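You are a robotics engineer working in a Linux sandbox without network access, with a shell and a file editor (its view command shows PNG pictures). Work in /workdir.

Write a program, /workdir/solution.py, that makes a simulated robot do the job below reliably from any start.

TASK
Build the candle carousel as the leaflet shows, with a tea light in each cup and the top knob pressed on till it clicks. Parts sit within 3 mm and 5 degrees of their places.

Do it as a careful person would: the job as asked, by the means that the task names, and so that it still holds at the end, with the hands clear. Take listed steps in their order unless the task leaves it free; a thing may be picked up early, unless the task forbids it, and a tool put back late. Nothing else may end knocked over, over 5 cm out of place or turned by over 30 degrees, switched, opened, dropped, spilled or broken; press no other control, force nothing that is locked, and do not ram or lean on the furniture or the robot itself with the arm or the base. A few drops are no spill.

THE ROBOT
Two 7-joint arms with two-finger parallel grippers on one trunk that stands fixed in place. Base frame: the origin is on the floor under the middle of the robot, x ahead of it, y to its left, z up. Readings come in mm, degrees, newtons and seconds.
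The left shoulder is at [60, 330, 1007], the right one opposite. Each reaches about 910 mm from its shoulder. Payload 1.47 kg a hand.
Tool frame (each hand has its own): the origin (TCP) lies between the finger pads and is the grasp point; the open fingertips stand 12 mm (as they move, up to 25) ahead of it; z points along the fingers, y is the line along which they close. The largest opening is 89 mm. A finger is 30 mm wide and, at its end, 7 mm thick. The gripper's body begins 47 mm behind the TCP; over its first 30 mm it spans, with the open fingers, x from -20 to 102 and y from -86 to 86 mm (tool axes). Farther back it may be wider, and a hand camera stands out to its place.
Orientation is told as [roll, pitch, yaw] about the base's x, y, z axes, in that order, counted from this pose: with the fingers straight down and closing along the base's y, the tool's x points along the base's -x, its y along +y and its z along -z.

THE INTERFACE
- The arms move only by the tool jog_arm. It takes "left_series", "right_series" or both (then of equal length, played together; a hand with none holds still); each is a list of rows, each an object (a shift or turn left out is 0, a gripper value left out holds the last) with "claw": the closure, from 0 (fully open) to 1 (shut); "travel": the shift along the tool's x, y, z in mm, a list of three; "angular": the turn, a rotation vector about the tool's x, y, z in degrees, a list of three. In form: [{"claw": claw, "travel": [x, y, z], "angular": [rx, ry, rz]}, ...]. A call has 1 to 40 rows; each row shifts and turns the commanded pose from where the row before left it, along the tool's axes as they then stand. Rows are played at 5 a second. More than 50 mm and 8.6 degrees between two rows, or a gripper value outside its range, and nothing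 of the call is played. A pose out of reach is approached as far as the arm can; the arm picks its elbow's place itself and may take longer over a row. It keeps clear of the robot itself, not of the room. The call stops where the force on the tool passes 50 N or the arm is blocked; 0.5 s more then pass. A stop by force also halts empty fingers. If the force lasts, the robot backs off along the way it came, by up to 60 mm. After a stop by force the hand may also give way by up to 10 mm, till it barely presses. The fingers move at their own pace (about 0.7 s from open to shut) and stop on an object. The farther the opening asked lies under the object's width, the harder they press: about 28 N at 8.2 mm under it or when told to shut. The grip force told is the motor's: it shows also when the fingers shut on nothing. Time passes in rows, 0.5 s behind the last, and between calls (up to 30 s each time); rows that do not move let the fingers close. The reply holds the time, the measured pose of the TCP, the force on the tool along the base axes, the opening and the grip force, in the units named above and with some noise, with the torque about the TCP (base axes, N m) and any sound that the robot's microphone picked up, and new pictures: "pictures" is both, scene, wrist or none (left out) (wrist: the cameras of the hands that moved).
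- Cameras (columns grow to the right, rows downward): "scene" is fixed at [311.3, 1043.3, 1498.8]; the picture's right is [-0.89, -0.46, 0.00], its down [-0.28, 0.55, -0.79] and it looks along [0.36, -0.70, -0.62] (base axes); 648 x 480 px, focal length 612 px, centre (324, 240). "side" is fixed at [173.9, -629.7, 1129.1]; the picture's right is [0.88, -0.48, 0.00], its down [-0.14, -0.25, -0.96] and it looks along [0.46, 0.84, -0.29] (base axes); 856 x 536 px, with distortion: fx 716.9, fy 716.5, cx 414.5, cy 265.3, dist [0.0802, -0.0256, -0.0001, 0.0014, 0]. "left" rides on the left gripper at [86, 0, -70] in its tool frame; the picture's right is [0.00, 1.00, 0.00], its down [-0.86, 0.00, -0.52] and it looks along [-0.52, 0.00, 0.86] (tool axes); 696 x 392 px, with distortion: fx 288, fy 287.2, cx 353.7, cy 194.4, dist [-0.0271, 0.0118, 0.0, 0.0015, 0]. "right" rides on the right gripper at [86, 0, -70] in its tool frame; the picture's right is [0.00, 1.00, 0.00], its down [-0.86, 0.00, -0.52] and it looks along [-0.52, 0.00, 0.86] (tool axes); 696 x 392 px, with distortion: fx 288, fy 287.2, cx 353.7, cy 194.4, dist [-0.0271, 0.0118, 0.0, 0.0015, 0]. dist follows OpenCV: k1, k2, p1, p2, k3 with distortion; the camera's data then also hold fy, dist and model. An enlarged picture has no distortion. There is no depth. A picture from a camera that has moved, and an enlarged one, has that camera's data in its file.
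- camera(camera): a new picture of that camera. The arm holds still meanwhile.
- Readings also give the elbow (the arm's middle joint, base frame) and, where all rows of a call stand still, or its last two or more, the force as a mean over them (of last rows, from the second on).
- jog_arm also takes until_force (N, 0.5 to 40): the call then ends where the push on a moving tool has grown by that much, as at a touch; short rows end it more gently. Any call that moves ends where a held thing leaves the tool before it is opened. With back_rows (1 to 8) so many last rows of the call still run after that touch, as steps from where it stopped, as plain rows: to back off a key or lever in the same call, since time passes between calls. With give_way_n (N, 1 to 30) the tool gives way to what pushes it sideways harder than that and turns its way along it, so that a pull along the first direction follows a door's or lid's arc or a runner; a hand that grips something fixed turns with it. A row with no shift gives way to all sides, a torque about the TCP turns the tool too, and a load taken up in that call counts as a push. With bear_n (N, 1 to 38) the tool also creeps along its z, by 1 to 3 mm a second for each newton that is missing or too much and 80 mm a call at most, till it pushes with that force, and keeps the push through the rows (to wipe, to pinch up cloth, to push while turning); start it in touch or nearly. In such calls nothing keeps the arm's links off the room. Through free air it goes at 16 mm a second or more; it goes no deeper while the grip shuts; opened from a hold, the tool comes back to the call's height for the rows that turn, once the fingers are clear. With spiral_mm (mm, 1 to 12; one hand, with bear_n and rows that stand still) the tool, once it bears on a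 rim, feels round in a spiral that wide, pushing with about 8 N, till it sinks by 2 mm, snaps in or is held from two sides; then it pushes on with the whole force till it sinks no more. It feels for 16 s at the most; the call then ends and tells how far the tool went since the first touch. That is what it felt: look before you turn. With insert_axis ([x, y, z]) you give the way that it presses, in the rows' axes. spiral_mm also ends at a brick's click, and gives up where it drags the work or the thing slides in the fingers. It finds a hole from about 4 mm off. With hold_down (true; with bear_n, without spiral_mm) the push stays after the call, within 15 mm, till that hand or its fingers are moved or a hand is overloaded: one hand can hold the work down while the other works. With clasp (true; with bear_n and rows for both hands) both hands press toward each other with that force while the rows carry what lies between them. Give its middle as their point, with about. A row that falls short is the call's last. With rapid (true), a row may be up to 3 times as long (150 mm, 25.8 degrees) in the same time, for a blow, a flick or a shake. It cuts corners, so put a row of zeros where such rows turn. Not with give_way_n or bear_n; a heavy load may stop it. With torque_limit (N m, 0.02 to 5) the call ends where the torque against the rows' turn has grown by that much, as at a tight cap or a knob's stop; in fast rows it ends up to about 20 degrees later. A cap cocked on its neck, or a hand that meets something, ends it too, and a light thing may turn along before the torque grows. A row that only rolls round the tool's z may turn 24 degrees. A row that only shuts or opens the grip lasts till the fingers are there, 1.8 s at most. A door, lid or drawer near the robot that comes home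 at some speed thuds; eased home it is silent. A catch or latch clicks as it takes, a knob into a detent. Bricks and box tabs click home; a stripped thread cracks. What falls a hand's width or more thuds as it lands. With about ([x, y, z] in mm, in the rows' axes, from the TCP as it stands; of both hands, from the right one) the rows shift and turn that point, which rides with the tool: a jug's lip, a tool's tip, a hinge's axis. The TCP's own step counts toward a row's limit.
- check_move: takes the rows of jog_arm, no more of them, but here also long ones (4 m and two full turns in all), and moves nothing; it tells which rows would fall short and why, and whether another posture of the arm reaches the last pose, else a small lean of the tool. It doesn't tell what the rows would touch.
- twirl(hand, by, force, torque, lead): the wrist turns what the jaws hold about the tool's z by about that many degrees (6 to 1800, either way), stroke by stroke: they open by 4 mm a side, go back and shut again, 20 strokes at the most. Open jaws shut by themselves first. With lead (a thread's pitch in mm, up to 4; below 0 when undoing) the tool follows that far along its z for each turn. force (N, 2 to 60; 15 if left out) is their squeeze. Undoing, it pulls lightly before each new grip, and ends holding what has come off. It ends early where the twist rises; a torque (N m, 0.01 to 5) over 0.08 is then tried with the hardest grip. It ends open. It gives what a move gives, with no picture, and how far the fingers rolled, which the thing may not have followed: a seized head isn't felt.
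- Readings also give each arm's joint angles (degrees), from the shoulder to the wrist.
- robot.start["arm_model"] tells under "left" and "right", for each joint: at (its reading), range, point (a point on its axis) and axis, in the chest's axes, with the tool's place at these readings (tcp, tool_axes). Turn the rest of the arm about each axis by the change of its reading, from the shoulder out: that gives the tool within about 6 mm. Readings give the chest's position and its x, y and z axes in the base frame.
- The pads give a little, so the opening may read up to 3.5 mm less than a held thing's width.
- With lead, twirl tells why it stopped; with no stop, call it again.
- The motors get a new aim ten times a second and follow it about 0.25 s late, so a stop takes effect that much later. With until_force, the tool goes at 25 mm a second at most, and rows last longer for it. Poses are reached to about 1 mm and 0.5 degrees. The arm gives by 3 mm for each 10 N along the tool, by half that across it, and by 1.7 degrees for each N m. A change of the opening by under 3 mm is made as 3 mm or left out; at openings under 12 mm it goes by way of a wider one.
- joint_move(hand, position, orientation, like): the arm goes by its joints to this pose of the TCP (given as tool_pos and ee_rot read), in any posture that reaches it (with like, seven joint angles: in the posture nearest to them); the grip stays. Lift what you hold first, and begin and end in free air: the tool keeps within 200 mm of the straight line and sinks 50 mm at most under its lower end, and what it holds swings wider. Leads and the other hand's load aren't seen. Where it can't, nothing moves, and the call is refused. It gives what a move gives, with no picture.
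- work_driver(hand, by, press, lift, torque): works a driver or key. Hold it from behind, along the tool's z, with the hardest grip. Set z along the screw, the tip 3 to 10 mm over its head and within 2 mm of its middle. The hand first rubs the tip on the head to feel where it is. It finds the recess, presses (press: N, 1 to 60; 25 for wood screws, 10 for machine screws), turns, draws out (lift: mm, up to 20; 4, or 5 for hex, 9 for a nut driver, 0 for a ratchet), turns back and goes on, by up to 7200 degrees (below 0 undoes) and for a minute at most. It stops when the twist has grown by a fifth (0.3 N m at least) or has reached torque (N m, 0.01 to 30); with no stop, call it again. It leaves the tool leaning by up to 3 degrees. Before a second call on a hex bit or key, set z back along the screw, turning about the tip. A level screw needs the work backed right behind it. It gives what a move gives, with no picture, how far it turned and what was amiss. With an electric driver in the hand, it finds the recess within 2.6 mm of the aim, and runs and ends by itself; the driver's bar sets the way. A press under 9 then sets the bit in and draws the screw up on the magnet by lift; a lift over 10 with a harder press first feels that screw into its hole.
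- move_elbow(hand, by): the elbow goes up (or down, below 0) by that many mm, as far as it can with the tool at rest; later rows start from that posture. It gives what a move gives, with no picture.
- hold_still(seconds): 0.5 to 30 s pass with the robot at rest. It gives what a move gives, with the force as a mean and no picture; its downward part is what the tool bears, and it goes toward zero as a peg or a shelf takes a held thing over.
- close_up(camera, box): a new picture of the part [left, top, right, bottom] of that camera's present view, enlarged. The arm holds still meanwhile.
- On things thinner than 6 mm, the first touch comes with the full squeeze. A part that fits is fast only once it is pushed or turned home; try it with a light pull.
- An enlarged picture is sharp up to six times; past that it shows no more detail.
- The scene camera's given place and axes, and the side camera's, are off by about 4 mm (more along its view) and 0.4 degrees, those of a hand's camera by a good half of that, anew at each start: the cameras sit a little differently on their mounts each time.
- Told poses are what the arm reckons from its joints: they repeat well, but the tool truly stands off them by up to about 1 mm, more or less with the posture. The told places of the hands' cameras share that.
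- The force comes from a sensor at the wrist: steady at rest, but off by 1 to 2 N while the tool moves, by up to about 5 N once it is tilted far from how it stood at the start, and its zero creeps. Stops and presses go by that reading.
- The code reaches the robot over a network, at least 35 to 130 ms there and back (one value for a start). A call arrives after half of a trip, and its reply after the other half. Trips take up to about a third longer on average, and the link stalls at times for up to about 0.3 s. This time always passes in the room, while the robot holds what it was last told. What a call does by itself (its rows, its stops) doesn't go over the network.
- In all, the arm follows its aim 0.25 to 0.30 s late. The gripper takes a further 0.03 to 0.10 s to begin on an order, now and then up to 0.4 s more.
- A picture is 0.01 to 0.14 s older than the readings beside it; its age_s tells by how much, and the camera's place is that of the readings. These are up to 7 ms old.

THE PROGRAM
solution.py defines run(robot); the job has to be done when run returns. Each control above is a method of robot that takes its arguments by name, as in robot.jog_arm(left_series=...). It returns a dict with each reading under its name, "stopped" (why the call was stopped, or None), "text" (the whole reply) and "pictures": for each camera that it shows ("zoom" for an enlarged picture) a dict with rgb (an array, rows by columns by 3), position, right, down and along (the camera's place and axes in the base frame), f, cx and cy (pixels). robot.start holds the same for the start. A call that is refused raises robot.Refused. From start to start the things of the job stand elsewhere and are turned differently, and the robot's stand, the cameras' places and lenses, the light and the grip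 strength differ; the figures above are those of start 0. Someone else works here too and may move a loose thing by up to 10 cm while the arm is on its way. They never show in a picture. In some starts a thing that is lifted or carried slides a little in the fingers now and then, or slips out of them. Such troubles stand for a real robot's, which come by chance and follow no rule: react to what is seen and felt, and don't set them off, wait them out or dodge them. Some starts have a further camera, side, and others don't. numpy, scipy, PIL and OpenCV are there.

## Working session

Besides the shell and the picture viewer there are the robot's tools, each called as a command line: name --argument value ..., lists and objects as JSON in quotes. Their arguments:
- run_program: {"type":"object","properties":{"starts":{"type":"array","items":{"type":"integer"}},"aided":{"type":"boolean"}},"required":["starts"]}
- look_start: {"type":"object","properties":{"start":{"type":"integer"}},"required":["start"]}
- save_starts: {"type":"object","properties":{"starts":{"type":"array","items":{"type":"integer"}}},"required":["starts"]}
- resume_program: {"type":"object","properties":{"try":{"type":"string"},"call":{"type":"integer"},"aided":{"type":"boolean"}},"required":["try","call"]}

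Start 0 reads:
clock: 0.0
left_tool_pos: [260.9, 676.6, 1074.4]
left_ee_rot: [0.0, 0.0, 0.0]
left_ft_force: [0.0, 0.0, 0.0]
left_moment: [0.0, 0.0, 0.0]
left_width: 88.8
left_gripper_force: 0.1
left_joint angles: [-37.0, -16.3, -19.6, 115.0, -5.5, 80.4, 125.1]
left_elbow: [22.1, 322.9, 1301.9]
right_tool_pos: [462.2, -24.6, 1030.3]
right_ee_rot: [0.0, 0.0, 0.0]
right_ft_force: [0.0, 0.0, 0.0]
right_moment: [0.0, 0.0, 0.0]
right_width: 88.8
right_gripper_force: 0.1
right_joint angles: [24.6, 5.2, 13.2, 100.5, -1.2, 74.5, -141.9]
right_elbow: [125.1, -286.9, 1294.1]
chest position: [0.0, 0.1, 1007.1]
chest axes: [[1.0, 0.0, 0.0], [0.0, 1.0, 0.0], [0.0, 0.0, 1.0]]
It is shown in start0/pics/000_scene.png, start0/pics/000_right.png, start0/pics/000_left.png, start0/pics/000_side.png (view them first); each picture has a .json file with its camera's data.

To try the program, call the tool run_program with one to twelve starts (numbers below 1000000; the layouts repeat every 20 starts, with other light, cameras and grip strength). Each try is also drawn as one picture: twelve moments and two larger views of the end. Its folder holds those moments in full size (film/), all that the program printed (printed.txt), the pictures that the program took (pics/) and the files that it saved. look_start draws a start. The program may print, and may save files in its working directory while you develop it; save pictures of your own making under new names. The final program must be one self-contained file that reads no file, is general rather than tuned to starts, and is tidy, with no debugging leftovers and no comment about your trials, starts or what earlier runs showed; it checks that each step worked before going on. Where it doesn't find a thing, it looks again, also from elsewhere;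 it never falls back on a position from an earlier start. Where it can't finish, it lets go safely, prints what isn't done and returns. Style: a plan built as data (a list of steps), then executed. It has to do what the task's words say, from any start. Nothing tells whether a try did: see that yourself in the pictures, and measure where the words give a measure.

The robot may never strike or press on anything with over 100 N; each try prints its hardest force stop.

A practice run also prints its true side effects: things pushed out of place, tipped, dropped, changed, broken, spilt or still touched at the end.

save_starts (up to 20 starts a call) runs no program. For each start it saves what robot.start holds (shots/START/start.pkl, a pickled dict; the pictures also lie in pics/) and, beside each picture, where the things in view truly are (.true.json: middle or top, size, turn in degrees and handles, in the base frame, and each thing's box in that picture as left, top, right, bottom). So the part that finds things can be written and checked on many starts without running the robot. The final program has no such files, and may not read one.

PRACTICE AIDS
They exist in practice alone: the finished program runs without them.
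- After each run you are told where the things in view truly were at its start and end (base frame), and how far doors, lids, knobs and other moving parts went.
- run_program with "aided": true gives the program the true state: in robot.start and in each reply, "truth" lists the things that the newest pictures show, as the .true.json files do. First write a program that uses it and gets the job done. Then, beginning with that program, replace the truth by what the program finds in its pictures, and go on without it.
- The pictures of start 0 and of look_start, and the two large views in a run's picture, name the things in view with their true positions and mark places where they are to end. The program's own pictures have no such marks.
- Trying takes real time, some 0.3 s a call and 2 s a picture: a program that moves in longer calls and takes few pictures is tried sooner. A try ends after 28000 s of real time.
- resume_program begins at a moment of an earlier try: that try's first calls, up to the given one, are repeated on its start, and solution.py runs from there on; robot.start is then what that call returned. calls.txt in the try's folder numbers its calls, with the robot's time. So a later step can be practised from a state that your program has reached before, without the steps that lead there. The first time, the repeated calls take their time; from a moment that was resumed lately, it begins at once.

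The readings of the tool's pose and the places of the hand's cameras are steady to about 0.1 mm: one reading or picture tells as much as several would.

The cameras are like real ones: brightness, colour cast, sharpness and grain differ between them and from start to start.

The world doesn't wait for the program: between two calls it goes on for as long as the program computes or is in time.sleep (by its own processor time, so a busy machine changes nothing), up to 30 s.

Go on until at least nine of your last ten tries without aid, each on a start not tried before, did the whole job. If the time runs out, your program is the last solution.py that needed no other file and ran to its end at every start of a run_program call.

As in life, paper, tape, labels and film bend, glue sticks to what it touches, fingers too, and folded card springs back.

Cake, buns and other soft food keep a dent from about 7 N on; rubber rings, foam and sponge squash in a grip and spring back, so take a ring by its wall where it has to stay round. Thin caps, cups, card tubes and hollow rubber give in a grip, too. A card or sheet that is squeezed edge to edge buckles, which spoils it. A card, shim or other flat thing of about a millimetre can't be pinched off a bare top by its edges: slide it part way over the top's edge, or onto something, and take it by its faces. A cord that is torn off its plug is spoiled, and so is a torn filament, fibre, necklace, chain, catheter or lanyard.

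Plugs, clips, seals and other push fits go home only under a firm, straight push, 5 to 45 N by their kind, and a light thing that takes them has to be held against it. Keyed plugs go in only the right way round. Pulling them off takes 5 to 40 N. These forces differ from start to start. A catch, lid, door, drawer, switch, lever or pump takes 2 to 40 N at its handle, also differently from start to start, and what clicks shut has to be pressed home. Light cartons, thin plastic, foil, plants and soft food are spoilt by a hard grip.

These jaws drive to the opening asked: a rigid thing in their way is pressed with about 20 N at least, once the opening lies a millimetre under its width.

```bash
cd /workdir; ls -laR . | head -50; cat start0/pics/*.json | head -150; nproc; free -g; python3 -V; pip list 2>/dev/null
```

```text
.:
total 16
drwxr-xr-x  4 agent agent 4096 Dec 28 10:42 .
drwxr-xr-x 22 root  root  4096 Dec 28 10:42 ..
drwxr-xr-x  2 agent agent 4096 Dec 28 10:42 pics
drwxr-xr-x  3 agent agent 4096 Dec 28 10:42 start0

./pics:
total 8
drwxr-xr-x 2 agent agent 4096 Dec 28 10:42 .
drwxr-xr-x 4 agent agent 4096 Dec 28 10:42 ..

./start0:
total 12
drwxr-xr-x 3 agent agent 4096 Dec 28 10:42 .
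drwxr-xr-x 4 agent agent 4096 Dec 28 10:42 ..
drwxr-xr-x 2 agent agent 4096 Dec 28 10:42 pics

./start0/pics:
total 2104
drwxr-xr-x 2 agent agent   4096 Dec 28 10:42 .
drwxr-xr-x 3 agent agent   4096 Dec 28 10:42 ..
-rw-r--r-- 1 agent agent    270 Jan  1  1970 000_left.json
-rw-r--r-- 1 agent agent 473976 Jan  1  1970 000_left.png
-rw-r--r-- 1 agent agent    270 Jan  1  1970 000_right.json
-rw-r--r-- 1 agent agent 383673 Jan  1  1970 000_right.png
-rw-r--r-- 1 agent agent    198 Jan  1  1970 000_scene.json
-rw-r--r-- 1 agent agent 575173 Jan  1  1970 000_scene.png
-rw-r--r-- 1 agent agent    276 Jan  1  1970 000_side.json
-rw-r--r-- 1 agent agent 688592 Jan  1  1970 000_side.png
{"position": [174.7, 676.7, 1145.1], "right": [0.0004, 1.0, -0.0001], "down": [0.8555, -0.0003, 0.5177], "along": [0.5177, -0.0003, -0.8555], "f": 288.0, "cx": 353.7, "cy": 194.4, "fy": 287.2, "dist": [-0.0271, 0.0118, 0.0, 0.0015, 0], "model": "radial", "age_s": 0.021}{"position": [376.4, -24.4, 1100.4], "right": [0.0006, 1.0, -0.0006], "down": [0.8558, -0.0002, 0.5174], "along": [0.5174, -0.0008, -0.8558], "f": 288.0, "cx": 353.7, "cy": 194.4, "fy": 287.2, "dist": [-0.0271, 0.0118, 0.0, 0.0015, 0], "model": "radial", "age_s": 0.021}{"position": [311.3, 1043.3, 1498.8], "right": [-0.8883, -0.4593, 0.0], "down": [-0.2845, 0.5502, -0.7851], "along": [0.3606, -0.6974, -0.6194], "f": 611.9, "cx": 324.0, "cy": 240.0, "age_s": 0.085}{"position": [173.9, -629.7, 1129.1], "right": [0.8784, -0.4779, 0.0], "down": [-0.1373, -0.2523, -0.9579], "along": [0.4578, 0.8414, -0.2872], "f": 716.9, "cx": 414.5, "cy": 265.3, "fy": 716.5, "dist": [0.0802, -0.0256, -0.0001, 0.0014, 0], "model": "radial", "age_s": 0.045}2
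               total        used        free      shared  buff/cache   available
Mem:               3           0           3           0           0           3
Swap:              0           0           0
Python 3.13.15
```

View /workdir/start0/pics/000_scene.png

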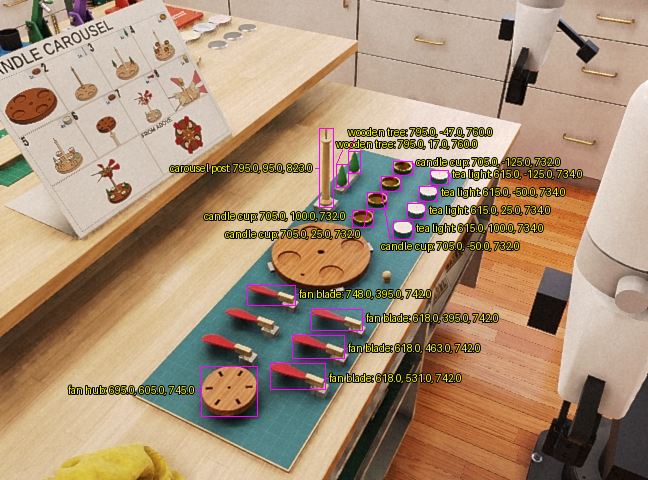

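View /workdir/start0/pics/000_right.png

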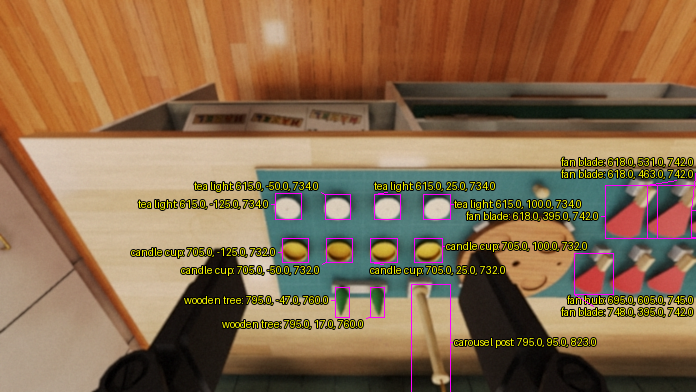

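View /workdir/start0/pics/000_left.png

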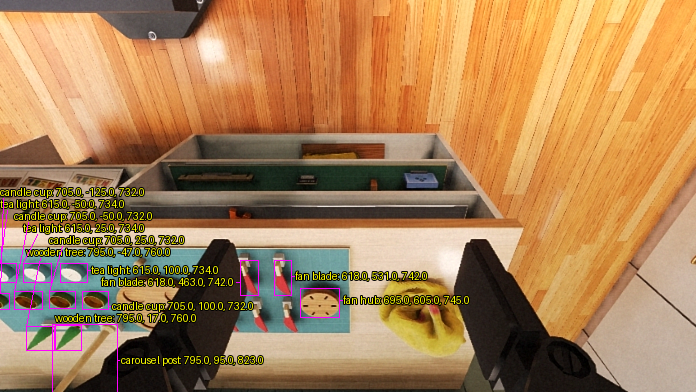

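View /workdir/start0/pics/000_side.png

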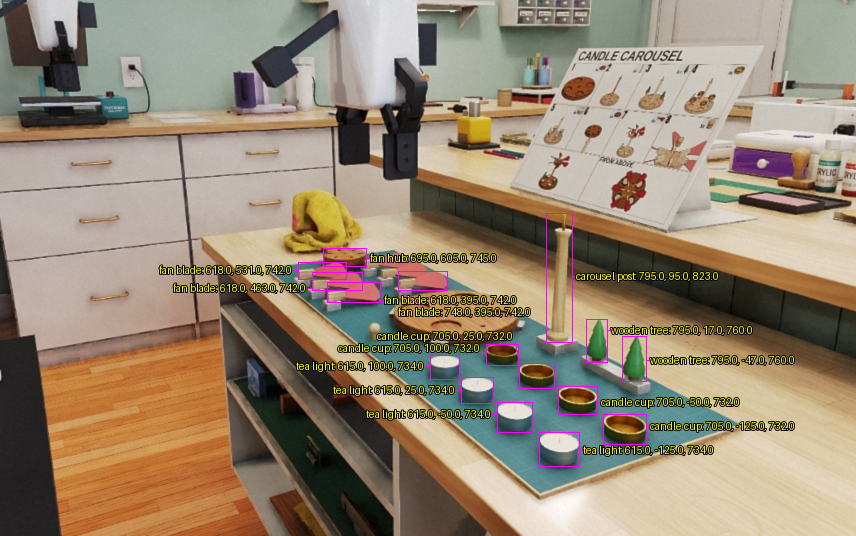

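save_starts --starts '[0,1,2,3,4,5,6,7,8,9,10,11,12,13,14,15,16,17,18,19]'

```text
shots/0: start.pkl, pics/000_scene.true.json, pics/000_right.true.json, pics/000_left.true.json, pics/000_side.true.json
shots/1: start.pkl, pics/000_scene.true.json, pics/000_right.true.json, pics/000_left.true.json, pics/000_side.true.json
shots/2: start.pkl, pics/000_scene.true.json, pics/000_right.true.json, pics/000_left.true.json, pics/000_side.true.json
shots/3: start.pkl, pics/000_scene.true.json, pics/000_right.true.json, pics/000_left.true.json, pics/000_side.true.json
shots/4: start.pkl, pics/000_scene.true.json, pics/000_right.true.json, pics/000_left.true.json, pics/000_side.true.json
shots/5: start.pkl, pics/000_scene.true.json, pics/000_right.true.json, pics/000_left.true.json, pics/000_side.true.json
shots/6: start.pkl, pics/000_scene.true.json, pics/000_right.true.json, pics/000_left.true.json, pics/000_side.true.json
shots/7: start.pkl, pics/000_scene.true.json, pics/000_right.true.json, pics/000_left.true.json, pics/000_side.true.json
shots/8: start.pkl, pics/000_scene.true.json, pics/000_right.true.json, pics/000_left.true.json, pics/000_side.true.json
shots/9: start.pkl, pics/000_scene.true.json, pics/000_right.true.json, pics/000_left.true.json, pics/000_side.true.json
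shots/10: start.pkl, pics/000_scene.true.json, pics/000_right.true.json, pics/000_left.true.json, pics/000_side.true.json
shots/11: start.pkl, pics/000_scene.true.json, pics/000_right.true.json, pics/000_left.true.json, pics/000_side.true.json
shots/12: start.pkl, pics/000_scene.true.json, pics/000_right.true.json, pics/000_left.true.json, pics/000_side.true.json
shots/13: start.pkl, pics/000_scene.true.json, pics/000_right.true.json, pics/000_left.true.json, pics/000_side.true.json
shots/14: start.pkl, pics/000_scene.true.json, pics/000_right.true.json, pics/000_left.true.json, pics/000_side.true.json
shots/15: start.pkl, pics/000_scene.true.json, pics/000_right.true.json, pics/000_left.true.json, pics/000_side.true.json
shots/16: start.pkl, pics/000_scene.true.json, pics/000_right.true.json, pics/000_left.true.json, pics/000_side.true.json
shots/17: start.pkl, pics/000_scene.true.json, pics/000_right.true.json, pics/000_left.true.json, pics/000_side.true.json
shots/18: start.pkl, pics/000_scene.true.json, pics/000_right.true.json, pics/000_left.true.json, pics/000_side.true.json
shots/19: start.pkl, pics/000_scene.true.json, pics/000_right.true.json, pics/000_left.true.json, pics/000_side.true.json
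```

```bash
cd /workdir; ls -R shots | head -40; python3 -c "import numpy, scipy, cv2, PIL; print(numpy.__version__, scipy.__version__, cv2.__version__, PIL.__version__)"; python3 -c "import matplotlib" ; python3 -c "import torch"; python3 -c "import sklearn"; python3 -c "import skimage"; which gcc g++
```

```text
shots:
0
1
10
11
12
13
14
15
16
17
18
19
2
3
4
5
6
7
8
9

shots/0:
pics
start.pkl

shots/0/pics:
000_left.json
000_left.png
000_left.true.json
000_right.json
000_right.png
000_right.true.json
000_scene.json
000_scene.png
000_scene.true.json
000_side.json
000_side.png
000_side.true.json

2.3.5 1.16.1 4.12.0 12.3.0Traceback (most recent call last):
  File "<string>", line 1, in <module>
    import matplotlib
ModuleNotFoundError: No module named 'matplotlib'
Traceback (most recent call last):
  File "<string>", line 1, in <module>
    import torch
ModuleNotFoundError: No module named 'torch'
Traceback (most recent call last):
  File "<string>", line 1, in <module>
    import sklearn
ModuleNotFoundError: No module named 'sklearn'
Traceback (most recent call last):
  File "<string>", line 1, in <module>
    import skimage
ModuleNotFoundError: No module named 'skimage'
which: no gcc in (/usr/local/sbin:/usr/local/bin:/usr/sbin:/usr/bin:/sbin:/bin)
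which: no g++ in (/usr/local/sbin:/usr/local/bin:/usr/sbin:/usr/bin:/sbin:/bin)
```

```bash
cd /workdir; cat shots/0/pics/000_scene.true.json; echo; cat shots/0/pics/000_side.true.json; echo; python3 -c "
import pickle
s=pickle.load(open('shots/0/start.pkl','rb'))
for k,v in s.items():
    if k=='pictures':
        for c,p in v.items(): print(c,{a:(b if a!='rgb' else b.shape) for a,b in p.items()})
    else: print(k,v)
"
```

```text
{"time_s": 0.0, "things": [{"name": "carousel post", "centre": [795.0, 95.0, 823.0], "size": [30.0, 30.0, 192.0], "yaw": -90.0, "tilt": 0, "foot_top_z": [728.0, 919.0], "box": [319, 128, 333, 207]}, {"name": "wooden tree", "centre": [795.0, 17.0, 760.0], "size": [26.0, 26.0, 67.0], "yaw": -90.0, "tilt": 0, "foot_top_z": [727.0, 794.0], "box": [336, 164, 348, 187]}, {"name": "wooden tree", "centre": [795.0, -47.0, 760.0], "size": [26.0, 26.0, 67.0], "yaw": -90.0, "tilt": 0, "foot_top_z": [727.0, 794.0], "box": [348, 151, 360, 173]}, {"name": "candle cup", "centre": [705.0, 100.0, 732.0], "size": [43.0, 43.0, 13.0], "yaw": -90.0, "tilt": 0, "foot_top_z": [726.0, 739.0], "box": [352, 210, 373, 227]}, {"name": "tea light", "centre": [615.0, 100.0, 734.0], "size": [38.0, 38.0, 16.0], "yaw": -90.0, "tilt": 0, "foot_top_z": [726.0, 742.0], "box": [393, 221, 412, 239]}, {"name": "candle cup", "centre": [705.0, 25.0, 732.0], "size": [43.0, 43.0, 13.0], "yaw": -90.0, "tilt": 0, "foot_top_z": [726.0, 739.0], "box": [367, 192, 387, 208]}, {"name": "tea light", "centre": [615.0, 25.0, 734.0], "size": [38.0, 38.0, 16.0], "yaw": -90.0, "tilt": 0, "foot_top_z": [726.0, 742.0], "box": [407, 203, 425, 219]}, {"name": "candle cup", "centre": [705.0, -50.0, 732.0], "size": [43.0, 43.0, 13.0], "yaw": -90.0, "tilt": 0, "foot_top_z": [726.0, 739.0], "box": [381,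 176, 400, 191]}, {"name": "tea light", "centre": [615.0, -50.0, 734.0], "size": [38.0, 38.0, 16.0], "yaw": -90.0, "tilt": 0, "foot_top_z": [726.0, 742.0], "box": [419, 186, 437, 201]}, {"name": "candle cup", "centre": [705.0, -125.0, 732.0], "size": [43.0, 43.0, 13.0], "yaw": -90.0, "tilt": 0, "foot_top_z": [726.0, 739.0], "box": [393, 161, 412, 175]}, {"name": "tea light", "centre": [615.0, -125.0, 734.0], "size": [38.0, 38.0, 16.0], "yaw": -90.0, "tilt": 0, "foot_top_z": [726.0, 742.0], "box": [430, 170, 448, 184]}, {"name": "fan hub", "centre": [695.0, 605.0, 745.0], "size": [81.0, 81.0, 14.0], "yaw": -90.0, "tilt": 0, "foot_top_z": [738.0, 752.0], "box": [201, 366, 257, 416]}, {"name": "fan blade", "centre": [618.0, 395.0, 742.0], "size": [90.0, 37.0, 31.0], "yaw": 0.0, "tilt": 3, "foot_top_z": [724.0, 760.0], "box": [311, 309, 362, 330]}, {"name": "fan blade", "centre": [618.0, 463.0, 742.0], "size": [90.0, 37.0, 31.0], "yaw": 0.0, "tilt": 3, "foot_top_z": [724.0, 760.0], "box": [292, 335, 344, 358]}, {"name": "fan blade", "centre": [618.0, 531.0, 742.0], "size": [90.0, 37.0, 31.0], "yaw": 0.0, "tilt": 3, "foot_top_z": [724.0, 760.0], "box": [270, 363, 325, 389]}, {"name": "fan blade", "centre": [748.0, 395.0, 742.0], "size": [90.0, 37.0, 31.0], "yaw": 0.0, "tilt": 3, "foot_top_z": [724.0, 760.0], "box": [247, 285, 295, 305]}]}
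{"time_s": 0.0, "things": [{"name": "carousel post", "centre": [795.0, 95.0, 823.0], "size": [30.0, 30.0, 192.0], "yaw": -90.0, "tilt": 0, "foot_top_z": [728.0, 919.0], "box": [546, 213, 572, 342]}, {"name": "wooden tree", "centre": [795.0, 17.0, 760.0], "size": [26.0, 26.0, 67.0], "yaw": -90.0, "tilt": 0, "foot_top_z": [727.0, 794.0], "box": [586, 319, 607, 362]}, {"name": "wooden tree", "centre": [795.0, -47.0, 760.0], "size": [26.0, 26.0, 67.0], "yaw": -90.0, "tilt": 0, "foot_top_z": [727.0, 794.0], "box": [622, 336, 646, 381]}, {"name": "candle cup", "centre": [705.0, 100.0, 732.0], "size": [43.0, 43.0, 13.0], "yaw": -90.0, "tilt": 0, "foot_top_z": [726.0, 739.0], "box": [486, 344, 518, 365]}, {"name": "tea light", "centre": [615.0, 100.0, 734.0], "size": [38.0, 38.0, 16.0], "yaw": -90.0, "tilt": 0, "foot_top_z": [726.0, 742.0], "box": [430, 355, 459, 379]}, {"name": "candle cup", "centre": [705.0, 25.0, 732.0], "size": [43.0, 43.0, 13.0], "yaw": -90.0, "tilt": 0, "foot_top_z": [726.0, 739.0], "box": [519, 363, 554, 388]}, {"name": "tea light", "centre": [615.0, 25.0, 734.0], "size": [38.0, 38.0, 16.0], "yaw": -90.0, "tilt": 0, "foot_top_z": [726.0, 742.0], "box": [461, 377, 493, 403]}, {"name": "candle cup", "centre": [705.0, -50.0, 732.0], "size": [43.0, 43.0, 13.0], "yaw": -90.0, "tilt": 0, "foot_top_z": [726.0, 739.0], "box": [558, 386, 597, 414]}, {"name": "tea light", "centre": [615.0, -50.0, 734.0], "size": [38.0, 38.0, 16.0], "yaw": -90.0, "tilt": 0, "foot_top_z": [726.0, 742.0], "box": [497, 402, 532, 432]}, {"name": "candle cup", "centre": [705.0, -125.0, 732.0], "size": [43.0, 43.0, 13.0], "yaw": -90.0, "tilt": 0, "foot_top_z": [726.0, 739.0], "box": [603, 414, 646, 444]}, {"name": "tea light", "centre": [615.0, -125.0, 734.0], "size": [38.0, 38.0, 16.0],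 "yaw": -90.0, "tilt": 0, "foot_top_z": [726.0, 742.0], "box": [539, 432, 579, 466]}, {"name": "fan hub", "centre": [695.0, 605.0, 745.0], "size": [81.0, 81.0, 14.0], "yaw": -90.0, "tilt": 0, "foot_top_z": [738.0, 752.0], "box": [323, 248, 366, 266]}, {"name": "fan blade", "centre": [618.0, 395.0, 742.0], "size": [90.0, 37.0, 31.0], "yaw": 0.0, "tilt": 3, "foot_top_z": [724.0, 760.0], "box": [327, 282, 380, 302]}, {"name": "fan blade", "centre": [618.0, 463.0, 742.0], "size": [90.0, 37.0, 31.0], "yaw": 0.0, "tilt": 3, "foot_top_z": [724.0, 760.0], "box": [312, 272, 362, 290]}, {"name": "fan blade", "centre": [618.0, 531.0, 742.0], "size": [90.0, 37.0, 31.0], "yaw": 0.0, "tilt": 3, "foot_top_z": [724.0, 760.0], "box": [298, 262, 346, 279]}, {"name": "fan blade", "centre": [748.0, 395.0, 742.0], "size": [90.0, 37.0, 31.0], "yaw": 0.0, "tilt": 3, "foot_top_z": [724.0, 760.0], "box": [398, 271, 447, 290]}]}
stopped None
text clock: 0.0
left_tool_pos: [260.9, 676.6, 1074.4]
left_ee_rot: [0.0, 0.0, 0.0]
left_ft_force: [0.0, 0.0, 0.0]
left_moment: [0.0, 0.0, 0.0]
left_width: 88.8
left_gripper_force: 0.1
left_joint angles: [-37.0, -16.3, -19.6, 115.0, -5.5, 80.4, 125.1]
left_elbow: [22.1, 322.9, 1301.9]
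right_tool_pos: [462.2, -24.6, 1030.3]
right_ee_rot: [0.0, 0.0, 0.0]
right_ft_force: [0.0, 0.0, 0.0]
right_moment: [0.0, 0.0, 0.0]
right_width: 88.8
right_gripper_force: 0.1
right_joint angles: [24.6, 5.2, 13.2, 100.5, -1.2, 74.5, -141.9]
right_elbow: [125.1, -286.9, 1294.1]
chest position: [0.0, 0.1, 1007.1]
chest axes: [[1.0, 0.0, 0.0], [0.0, 1.0, 0.0], [0.0, 0.0, 1.0]]
clock 0.0
left_tool_pos [260.9, 676.6, 1074.4]
left_ee_rot [0.0, 0.0, 0.0]
left_ft_force [0.0, 0.0, 0.0]
left_moment [0.0, 0.0, 0.0]
left_width 88.8
left_gripper_force 0.1
left_joint angles [-37.0, -16.3, -19.6, 115.0, -5.5, 80.4, 125.1]
left_elbow [22.1, 322.9, 1301.9]
right_tool_pos [462.2, -24.6, 1030.3]
right_ee_rot [0.0, 0.0, 0.0]
right_ft_force [0.0, 0.0, 0.0]
right_moment [0.0, 0.0, 0.0]
right_width 88.8
right_gripper_force 0.1
right_joint angles [24.6, 5.2, 13.2, 100.5, -1.2, 74.5, -141.9]
right_elbow [125.1, -286.9, 1294.1]
chest position [0.0, 0.1, 1007.1]
chest axes [[1.0, 0.0, 0.0], [0.0, 1.0, 0.0], [0.0, 0.0, 1.0]]
scene {'position': array([ 311.3, 1043.3, 1498.8]), 'right': array([-0.8883, -0.4593,  0.    ]), 'down': array([-0.2845,  0.5502, -0.7851]), 'along': array([ 0.3606, -0.6974, -0.6194]), 'f': 611.9, 'cx': 324.0, 'cy': 240.0, 'age_s': 0.085, 'rgb': (480, 648, 3)}
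right {'position': array([ 376.4,  -24.4, 1100.4]), 'right': array([ 6.e-04,  1.e+00, -6.e-04]), 'down': array([ 8.558e-01, -2.000e-04,  5.174e-01]), 'along': array([ 5.174e-01, -8.000e-04, -8.558e-01]), 'f': 288.0, 'cx': 353.7, 'cy': 194.4, 'fy': 287.2, 'dist': array([-0.0271,  0.0118,  0.    ,  0.0015,  0.    ]), 'model': 'radial', 'age_s': 0.021, 'rgb': (392, 696, 3)}
left {'position': array([ 174.7,  676.7, 1145.1]), 'right': array([ 4.e-04,  1.e+00, -1.e-04]), 'down': array([ 8.555e-01, -3.000e-04,  5.177e-01]), 'along': array([ 5.177e-01, -3.000e-04, -8.555e-01]), 'f': 288.0, 'cx': 353.7, 'cy': 194.4, 'fy': 287.2, 'dist': array([-0.0271,  0.0118,  0.    ,  0.0015,  0.    ]), 'model': 'radial', 'age_s': 0.021, 'rgb': (392, 696, 3)}
side {'position': array([ 173.9, -629.7, 1129.1]), 'right': array([ 0.8784, -0.4779,  0.    ]), 'down': array([-0.1373, -0.2523, -0.9579]), 'along': array([ 0.4578,  0.8414, -0.2872]), 'f': 716.9, 'cx': 414.5, 'cy': 265.3, 'fy': 716.5, 'dist': array([ 0.0802, -0.0256, -0.0001,  0.0014,  0.    ]), 'model': 'radial', 'age_s': 0.045, 'rgb': (536, 856, 3)}
arm_model {'left': {'at': [-36.98, -16.25, -19.58, 114.98, -5.45, 80.4, 125.07], 'range': [[-175.0, 175.0], [-116.0, 118.0], [-175.0, 175.0], [-3.0, 181.0], [-175.0, 175.0], [-95.0, 178.0], [-175.0, 175.0]], 'point': [[60.0, 330.0, 0.0], [60.0, 330.0, 0.0], [-5.5, 280.7, 281.3], [21.9, 323.3, 295.1], [217.3, 614.4, 314.2], [217.3, 614.4, 314.2], [261.0, 676.6, 217.2]], 'axis': [[0.0, 0.0, -1.0], [-0.6016, 0.7988, 0.0], [0.2235, 0.1683, -0.9601], [-0.8238, 0.5591, -0.0938], [-0.5666, -0.807, 0.1665], [-0.8184, 0.5746, -0.0001], [-0.0002, -0.0001, 1.0]], 'slides': [False, False, False, False, False, False, False], 'tcp': [261.0, 676.6, 67.4], 'tool_axes': [[-1.0, 0.0, -0.0002], [0.0, 1.0, 0.0001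], [0.0002, 0.0001, -1.0]]}, 'right': {'at': [24.63, 5.19, 13.21, 100.5, -1.23, 74.46, -141.89], 'range': [[-175.0, 175.0], [-116.0, 118.0], [-175.0, 175.0], [-3.0, 181.0], [-175.0, 175.0], [-95.0, 178.0], [-175.0, 175.0]], 'point': [[60.0, -330.0, 0.0], [60.0, -330.0, 0.0], [84.1, -319.0, 291.8], [125.4, -286.8, 287.2], [402.3, -71.6, 270.0], [402.3, -71.6, 270.0], [462.1, -24.7, 173.0]], 'axis': [[0.0, 0.0, 1.0], [-0.4167, 0.909, 0.0], [0.0822, 0.0377, 0.9959], [-0.6126, 0.7901, 0.0207], [0.7579, 0.5947, -0.268], [-0.6173, 0.7867, -0.0001], [-0.0001, -0.0002, -1.0]], 'slides': [False, False, False, False, False, False, False], 'tcp': [462.1, -24.8, 23.2], 'tool_axes': [[-1.0, -0.0001, 0.0001], [-0.0001, 1.0, -0.0002], [-0.0001, -0.0002, -1.0]]}}
```

```bash
cd /workdir; python3 -c "
from PIL import Image
import glob
for g in range(0,20,6):
    W=Image.new('RGB',(648*3,480*2))
    for i in range(g,min(g+6,20)):
        im=Image.open(f'shots/{i}/pics/000_scene.png'); print(i,im.size)
        W.paste(im,(648*((i-g)%3),480*((i-g)//3)))
    W.save(f'/tmp/m{g}.png')
"; ls shots/*/pics/*side.png
```

```text
0 (648, 480)
1 (648, 480)
2 (648, 480)
3 (648, 480)
4 (648, 480)
5 (648, 480)
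6 (648, 480)
7 (648, 480)
8 (648, 480)
9 (648, 480)
10 (648, 480)
11 (648, 480)
12 (648, 480)
13 (648, 480)
14 (648, 480)
15 (648, 480)
16 (648, 480)
17 (648, 480)
18 (648, 480)
19 (648, 480)
shots/0/pics/000_side.png
shots/1/pics/000_side.png
shots/10/pics/000_side.png
shots/11/pics/000_side.png
shots/12/pics/000_side.png
shots/13/pics/000_side.png
shots/14/pics/000_side.png
shots/15/pics/000_side.png
shots/16/pics/000_side.png
shots/17/pics/000_side.png
shots/18/pics/000_side.png
shots/19/pics/000_side.png
shots/2/pics/000_side.png
shots/3/pics/000_side.png
shots/4/pics/000_side.png
shots/5/pics/000_side.png
shots/6/pics/000_side.png
shots/7/pics/000_side.png
shots/8/pics/000_side.png
shots/9/pics/000_side.png
```

View /tmp/m0.png

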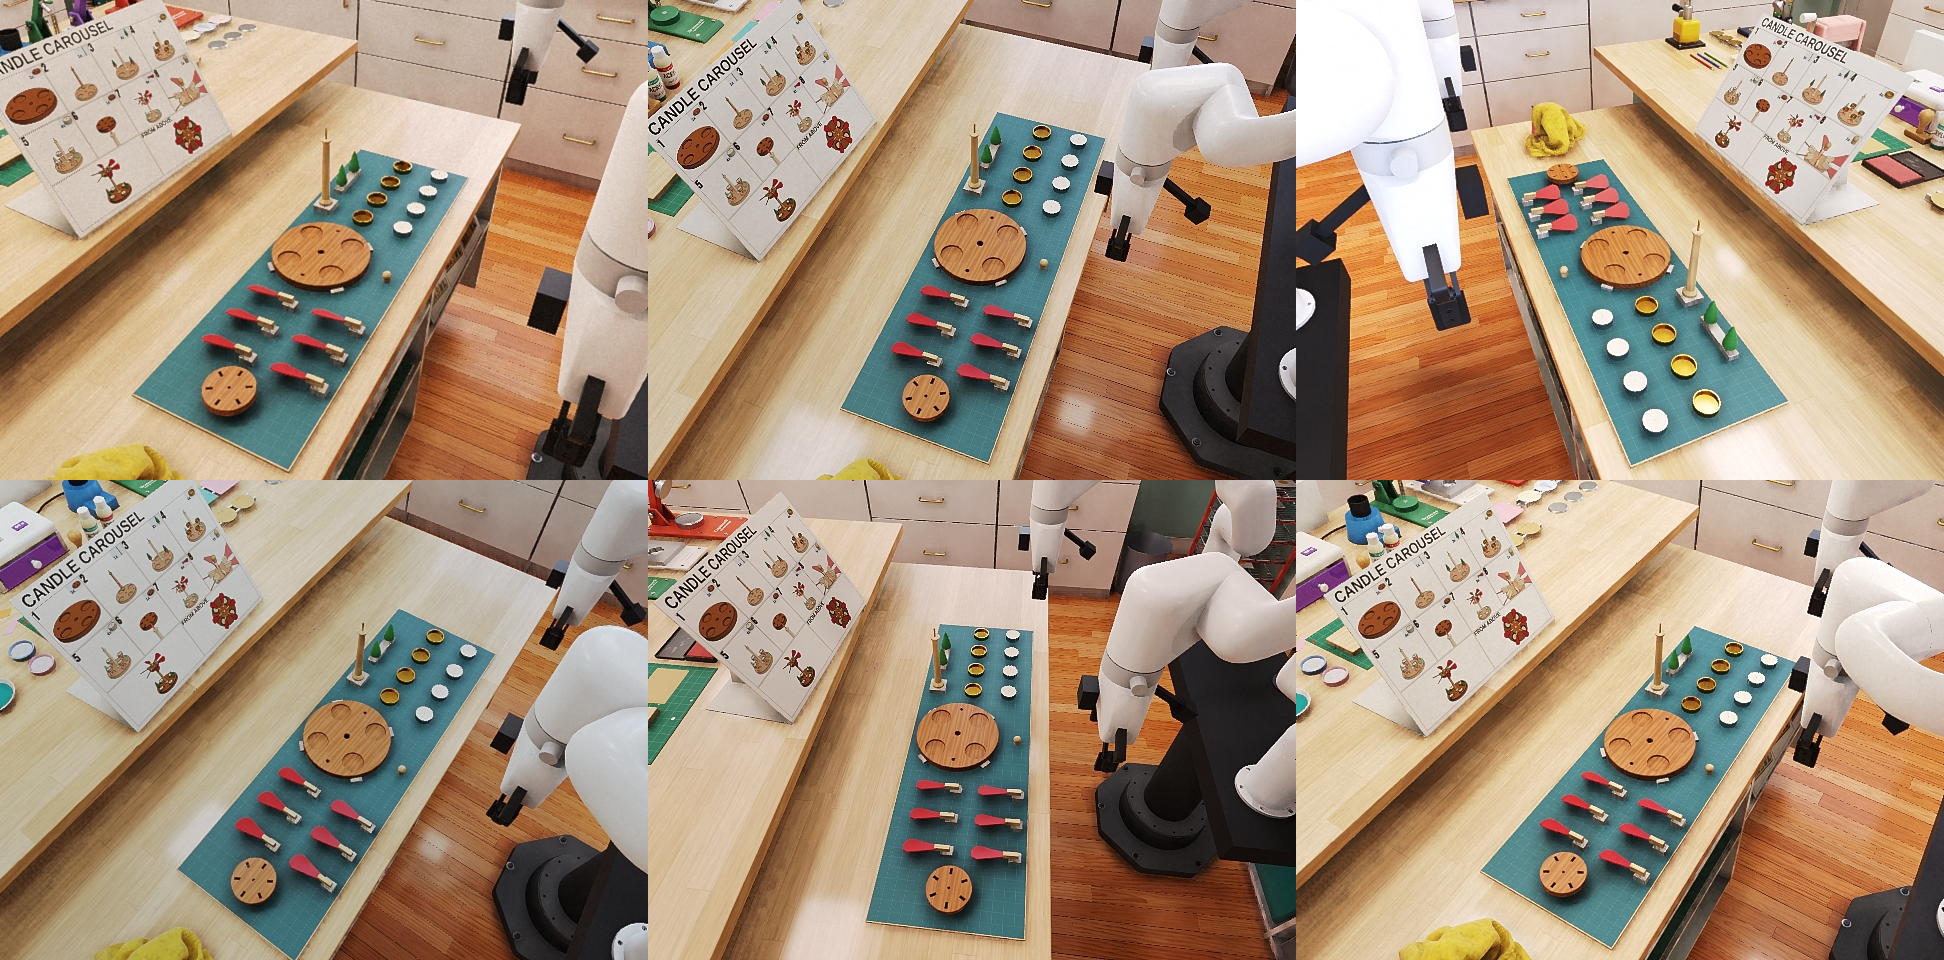

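View /tmp/m6.png

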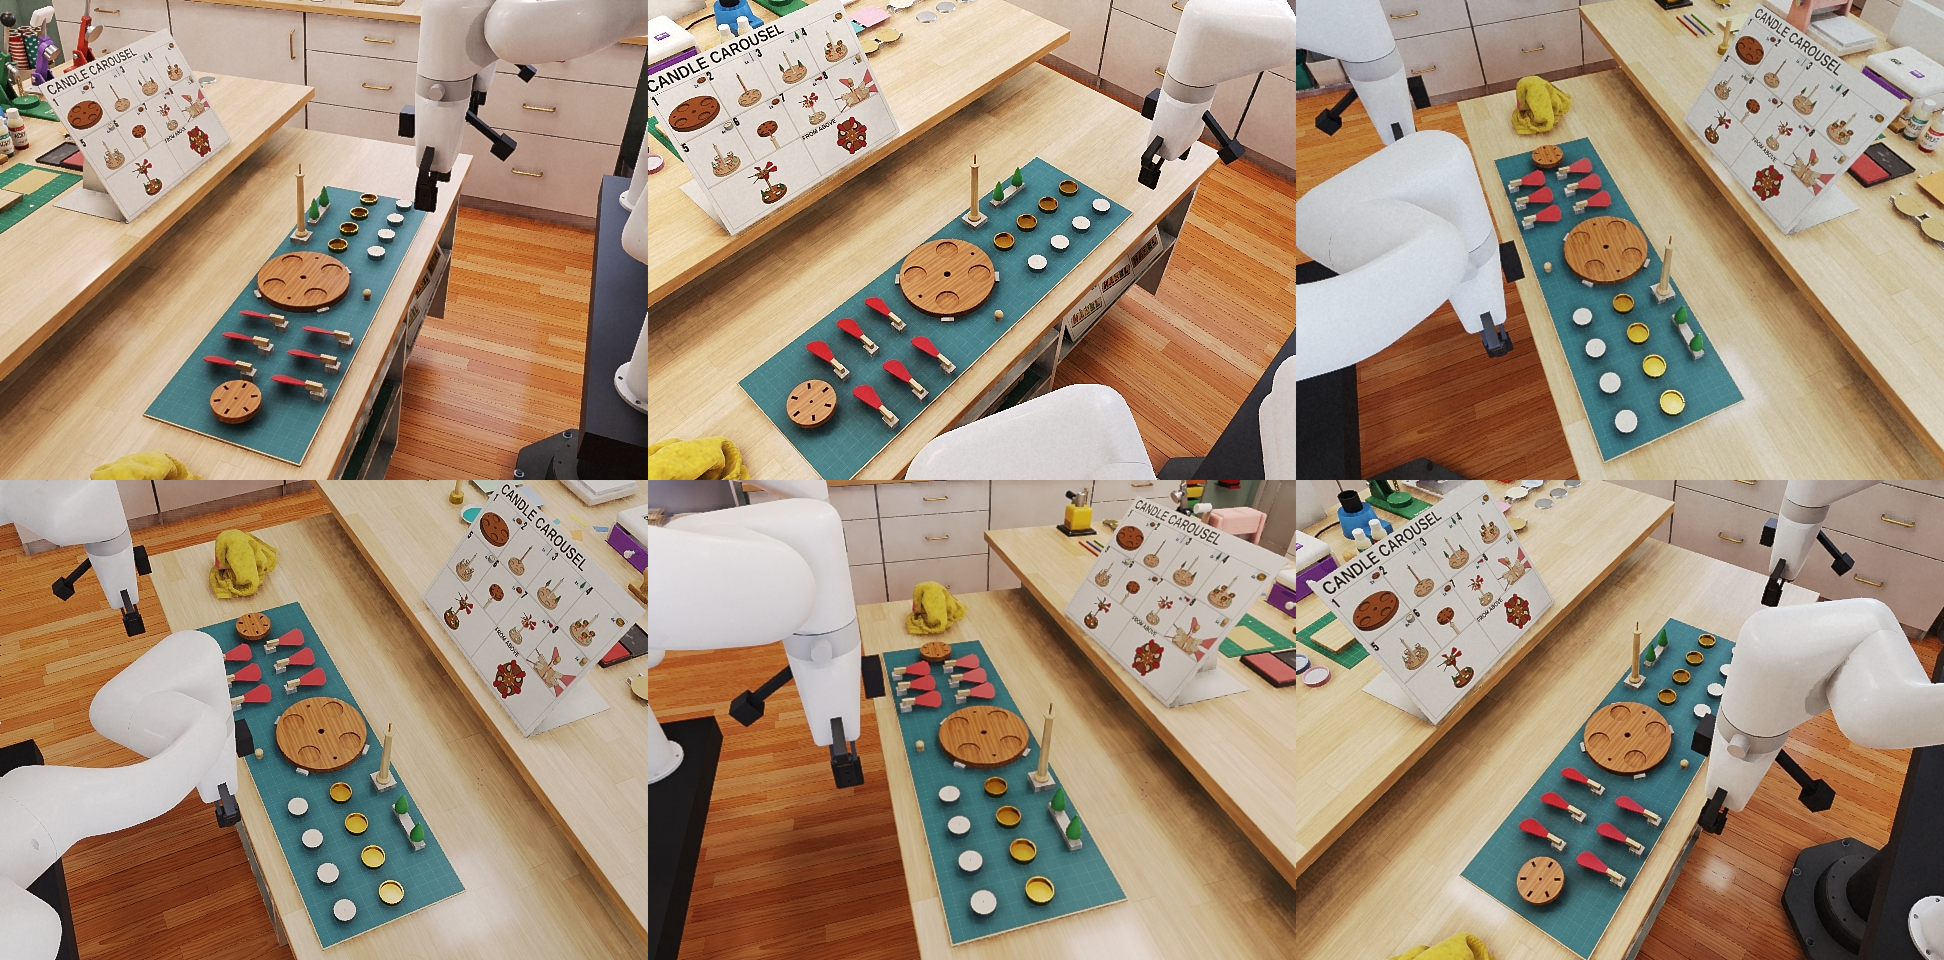

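```bash
cd /workdir; python3 -c "
import json,pickle,glob,numpy as np
for i in range(20):
    s=pickle.load(open(f'shots/{i}/start.pkl','rb'))
    T={}
    for f in glob.glob(f'shots/{i}/pics/*.true.json'):
        for t in json.load(open(f))['things']:
            T[(t['name'],tuple(t['centre']))]=t
    print(i,'L',s['left_tool_pos'],'R',s['right_tool_pos'],s['chest position'], 'scene',s['pictures']['scene']['position'])
    d={}
    for k,t in T.items(): d.setdefault(k[0],[]).append([int(x) for x in t['centre']]+[int(t['yaw'])])
    for n in d:
        if n in('carousel post','fan hub') or n not in ('wooden tree','candle cup','tea light','fan blade'): print('    ',n,d[n])
"
```

```text
0 L [260.9, 676.6, 1074.4] R [462.2, -24.6, 1030.3] [0.0, 0.1, 1007.1] scene [ 311.3 1043.3 1498.8]
     carousel post [[795, 95, 823, -90]]
     fan hub [[695, 605, 745, -90]]
1 L [450.9, 356.0, 1028.4] R [459.7, -48.3, 970.9] [0.2, 0.2, 1007.0] scene [ 441.7 1039.1 1829.4]
     carousel post [[795, 95, 823, -90]]
     fan hub [[695, 605, 745, -90]]
2 L [451.7, 454.8, 1018.1] R [384.2, -76.9, 1072.6] [0.2, -0.3, 1007.1] scene [ 419.7 -468.3 1421.6]
     carousel post [[795, 95, 823, -90]]
     fan hub [[695, 605, 745, -90]]
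3 L [405.0, 349.7, 1053.2] R [460.2, -47.1, 987.6] [0.0, 0.1, 1007.0] scene [ 460.1  727.4 1651. ]
     carousel post [[795, 95, 823, -90]]
     fan hub [[695, 605, 745, -90]]
4 L [468.8, 436.9, 999.2] R [568.5, -20.4, 980.2] [0.0, 0.1, 1006.9] scene [ 630.6  869.9 1534.4]
     carousel post [[795, 95, 823, -90]]
     fan hub [[695, 605, 745, -90]]
5 L [388.7, 366.2, 1051.7] R [503.7, -15.9, 1026.0] [0.0, -0.1, 1007.1] scene [ 284.4 1077.4 1754.5]
     carousel post [[795, 95, 823, -90]]
     fan hub [[695, 605, 745, -90]]
6 L [450.4, 388.0, 1076.1] R [462.9, -19.7, 1051.5] [-0.1, -0.1, 1007.0] scene [ 293.2 1249.4 1544.2]
     carousel post [[795, 95, 823, -90]]
     fan hub [[695, 605, 745, -90]]
7 L [261.0, 676.5, 1074.8] R [462.6, -8.2, 1026.0] [-0.2, 0.1, 1007.1] scene [ 178.   759.3 1687.7]
     carousel post [[795, 95, 823, -90]]
     fan hub [[695, 605, 745, -90]]
8 L [411.4, 327.6, 1057.6] R [462.4, -12.1, 1016.0] [0.1, -0.2, 1007.2] scene [ 496.5 -355.1 1546.4]
     carousel post [[795, 95, 823, -90]]
     fan hub [[695, 605, 745, -90]]
9 L [425.7, 426.9, 1033.4] R [462.6, -11.9, 1052.9] [0.0, -0.0, 1006.9] scene [ 407.7 -535.4 1836.6]
     carousel post [[795, 95, 823, -90]]
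     fan hub [[695, 605, 745, -90]]
10 L [450.3, 455.8, 1000.3] R [461.3, -35.5, 1004.1] [0.1, 0.0, 1007.0] scene [ 495.9 -489.5 1394.5]
     carousel post [[795, 95, 823, -90]]
     fan hub [[695, 605, 745, -90]]
11 L [463.1, 455.4, 1037.1] R [556.1, -28.7, 1020.8] [0.0, -0.1, 1007.0] scene [ 429.   790.4 1584.6]
     carousel post [[795, 95, 823, -90]]
     fan hub [[695, 605, 745, -90]]
12 L [453.3, 449.7, 1057.2] R [462.4, -11.2, 1070.1] [0.1, -0.0, 1007.2] scene [ 533.2 1351.8 1509.8]
     carousel post [[795, 95, 823, -90]]
     fan hub [[695, 605, 745, -90]]
13 L [401.6, 408.4, 1075.4] R [500.3, -100.9, 1046.2] [0.1, 0.0, 1006.9] scene [ 484.7 1164.9 1728.7]
     carousel post [[795, 95, 823, -90]]
     fan hub [[695, 605, 745, -90]]
14 L [393.1, 362.5, 1061.9] R [454.4, -86.5, 995.5] [0.1, 0.2, 1007.0] scene [ 331.8  660.8 1624.7]
     carousel post [[795, 95, 823, -90]]
     fan hub [[695, 605, 745, -90]]
15 L [417.8, 306.9, 1058.5] R [520.2, -14.2, 1028.3] [-0.1, -0.1, 1007.0] scene [ 396.5  853.7 1510.8]
     carousel post [[795, 95, 823, -90]]
     fan hub [[695, 605, 745, -90]]
16 L [476.6, 443.8, 1044.3] R [462.5, -24.3, 1056.1] [-0.1, -0.1, 1006.9] scene [ 539.  -533.6 1349.1]
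     carousel post [[795, 95, 823, -90]]
     fan hub [[695, 605, 745, -90]]
17 L [512.9, 412.9, 1065.1] R [389.3, -43.0, 1060.8] [0.0, 0.2, 1007.3] scene [ 579.1 -418.6 1523.7]
     carousel post [[795, 95, 823, -90]]
     fan hub [[695, 605, 745, -90]]
18 L [261.4, 676.6, 1075.7] R [458.2, -67.7, 987.0] [-0.1, 0.2, 1006.9] scene [ 331.5 1124.1 1402. ]
     carousel post [[795, 95, 823, -90]]
     fan hub [[695, 605, 745, -90]]
19 L [260.3, 676.6, 1070.6] R [524.3, -555.7, 984.6] [-0.0, 0.1, 1006.9] scene [ 209.   676.3 1835. ]
     carousel post [[795, 95, 823, -90]]
     fan hub [[695, 605, 745, -90]]
```

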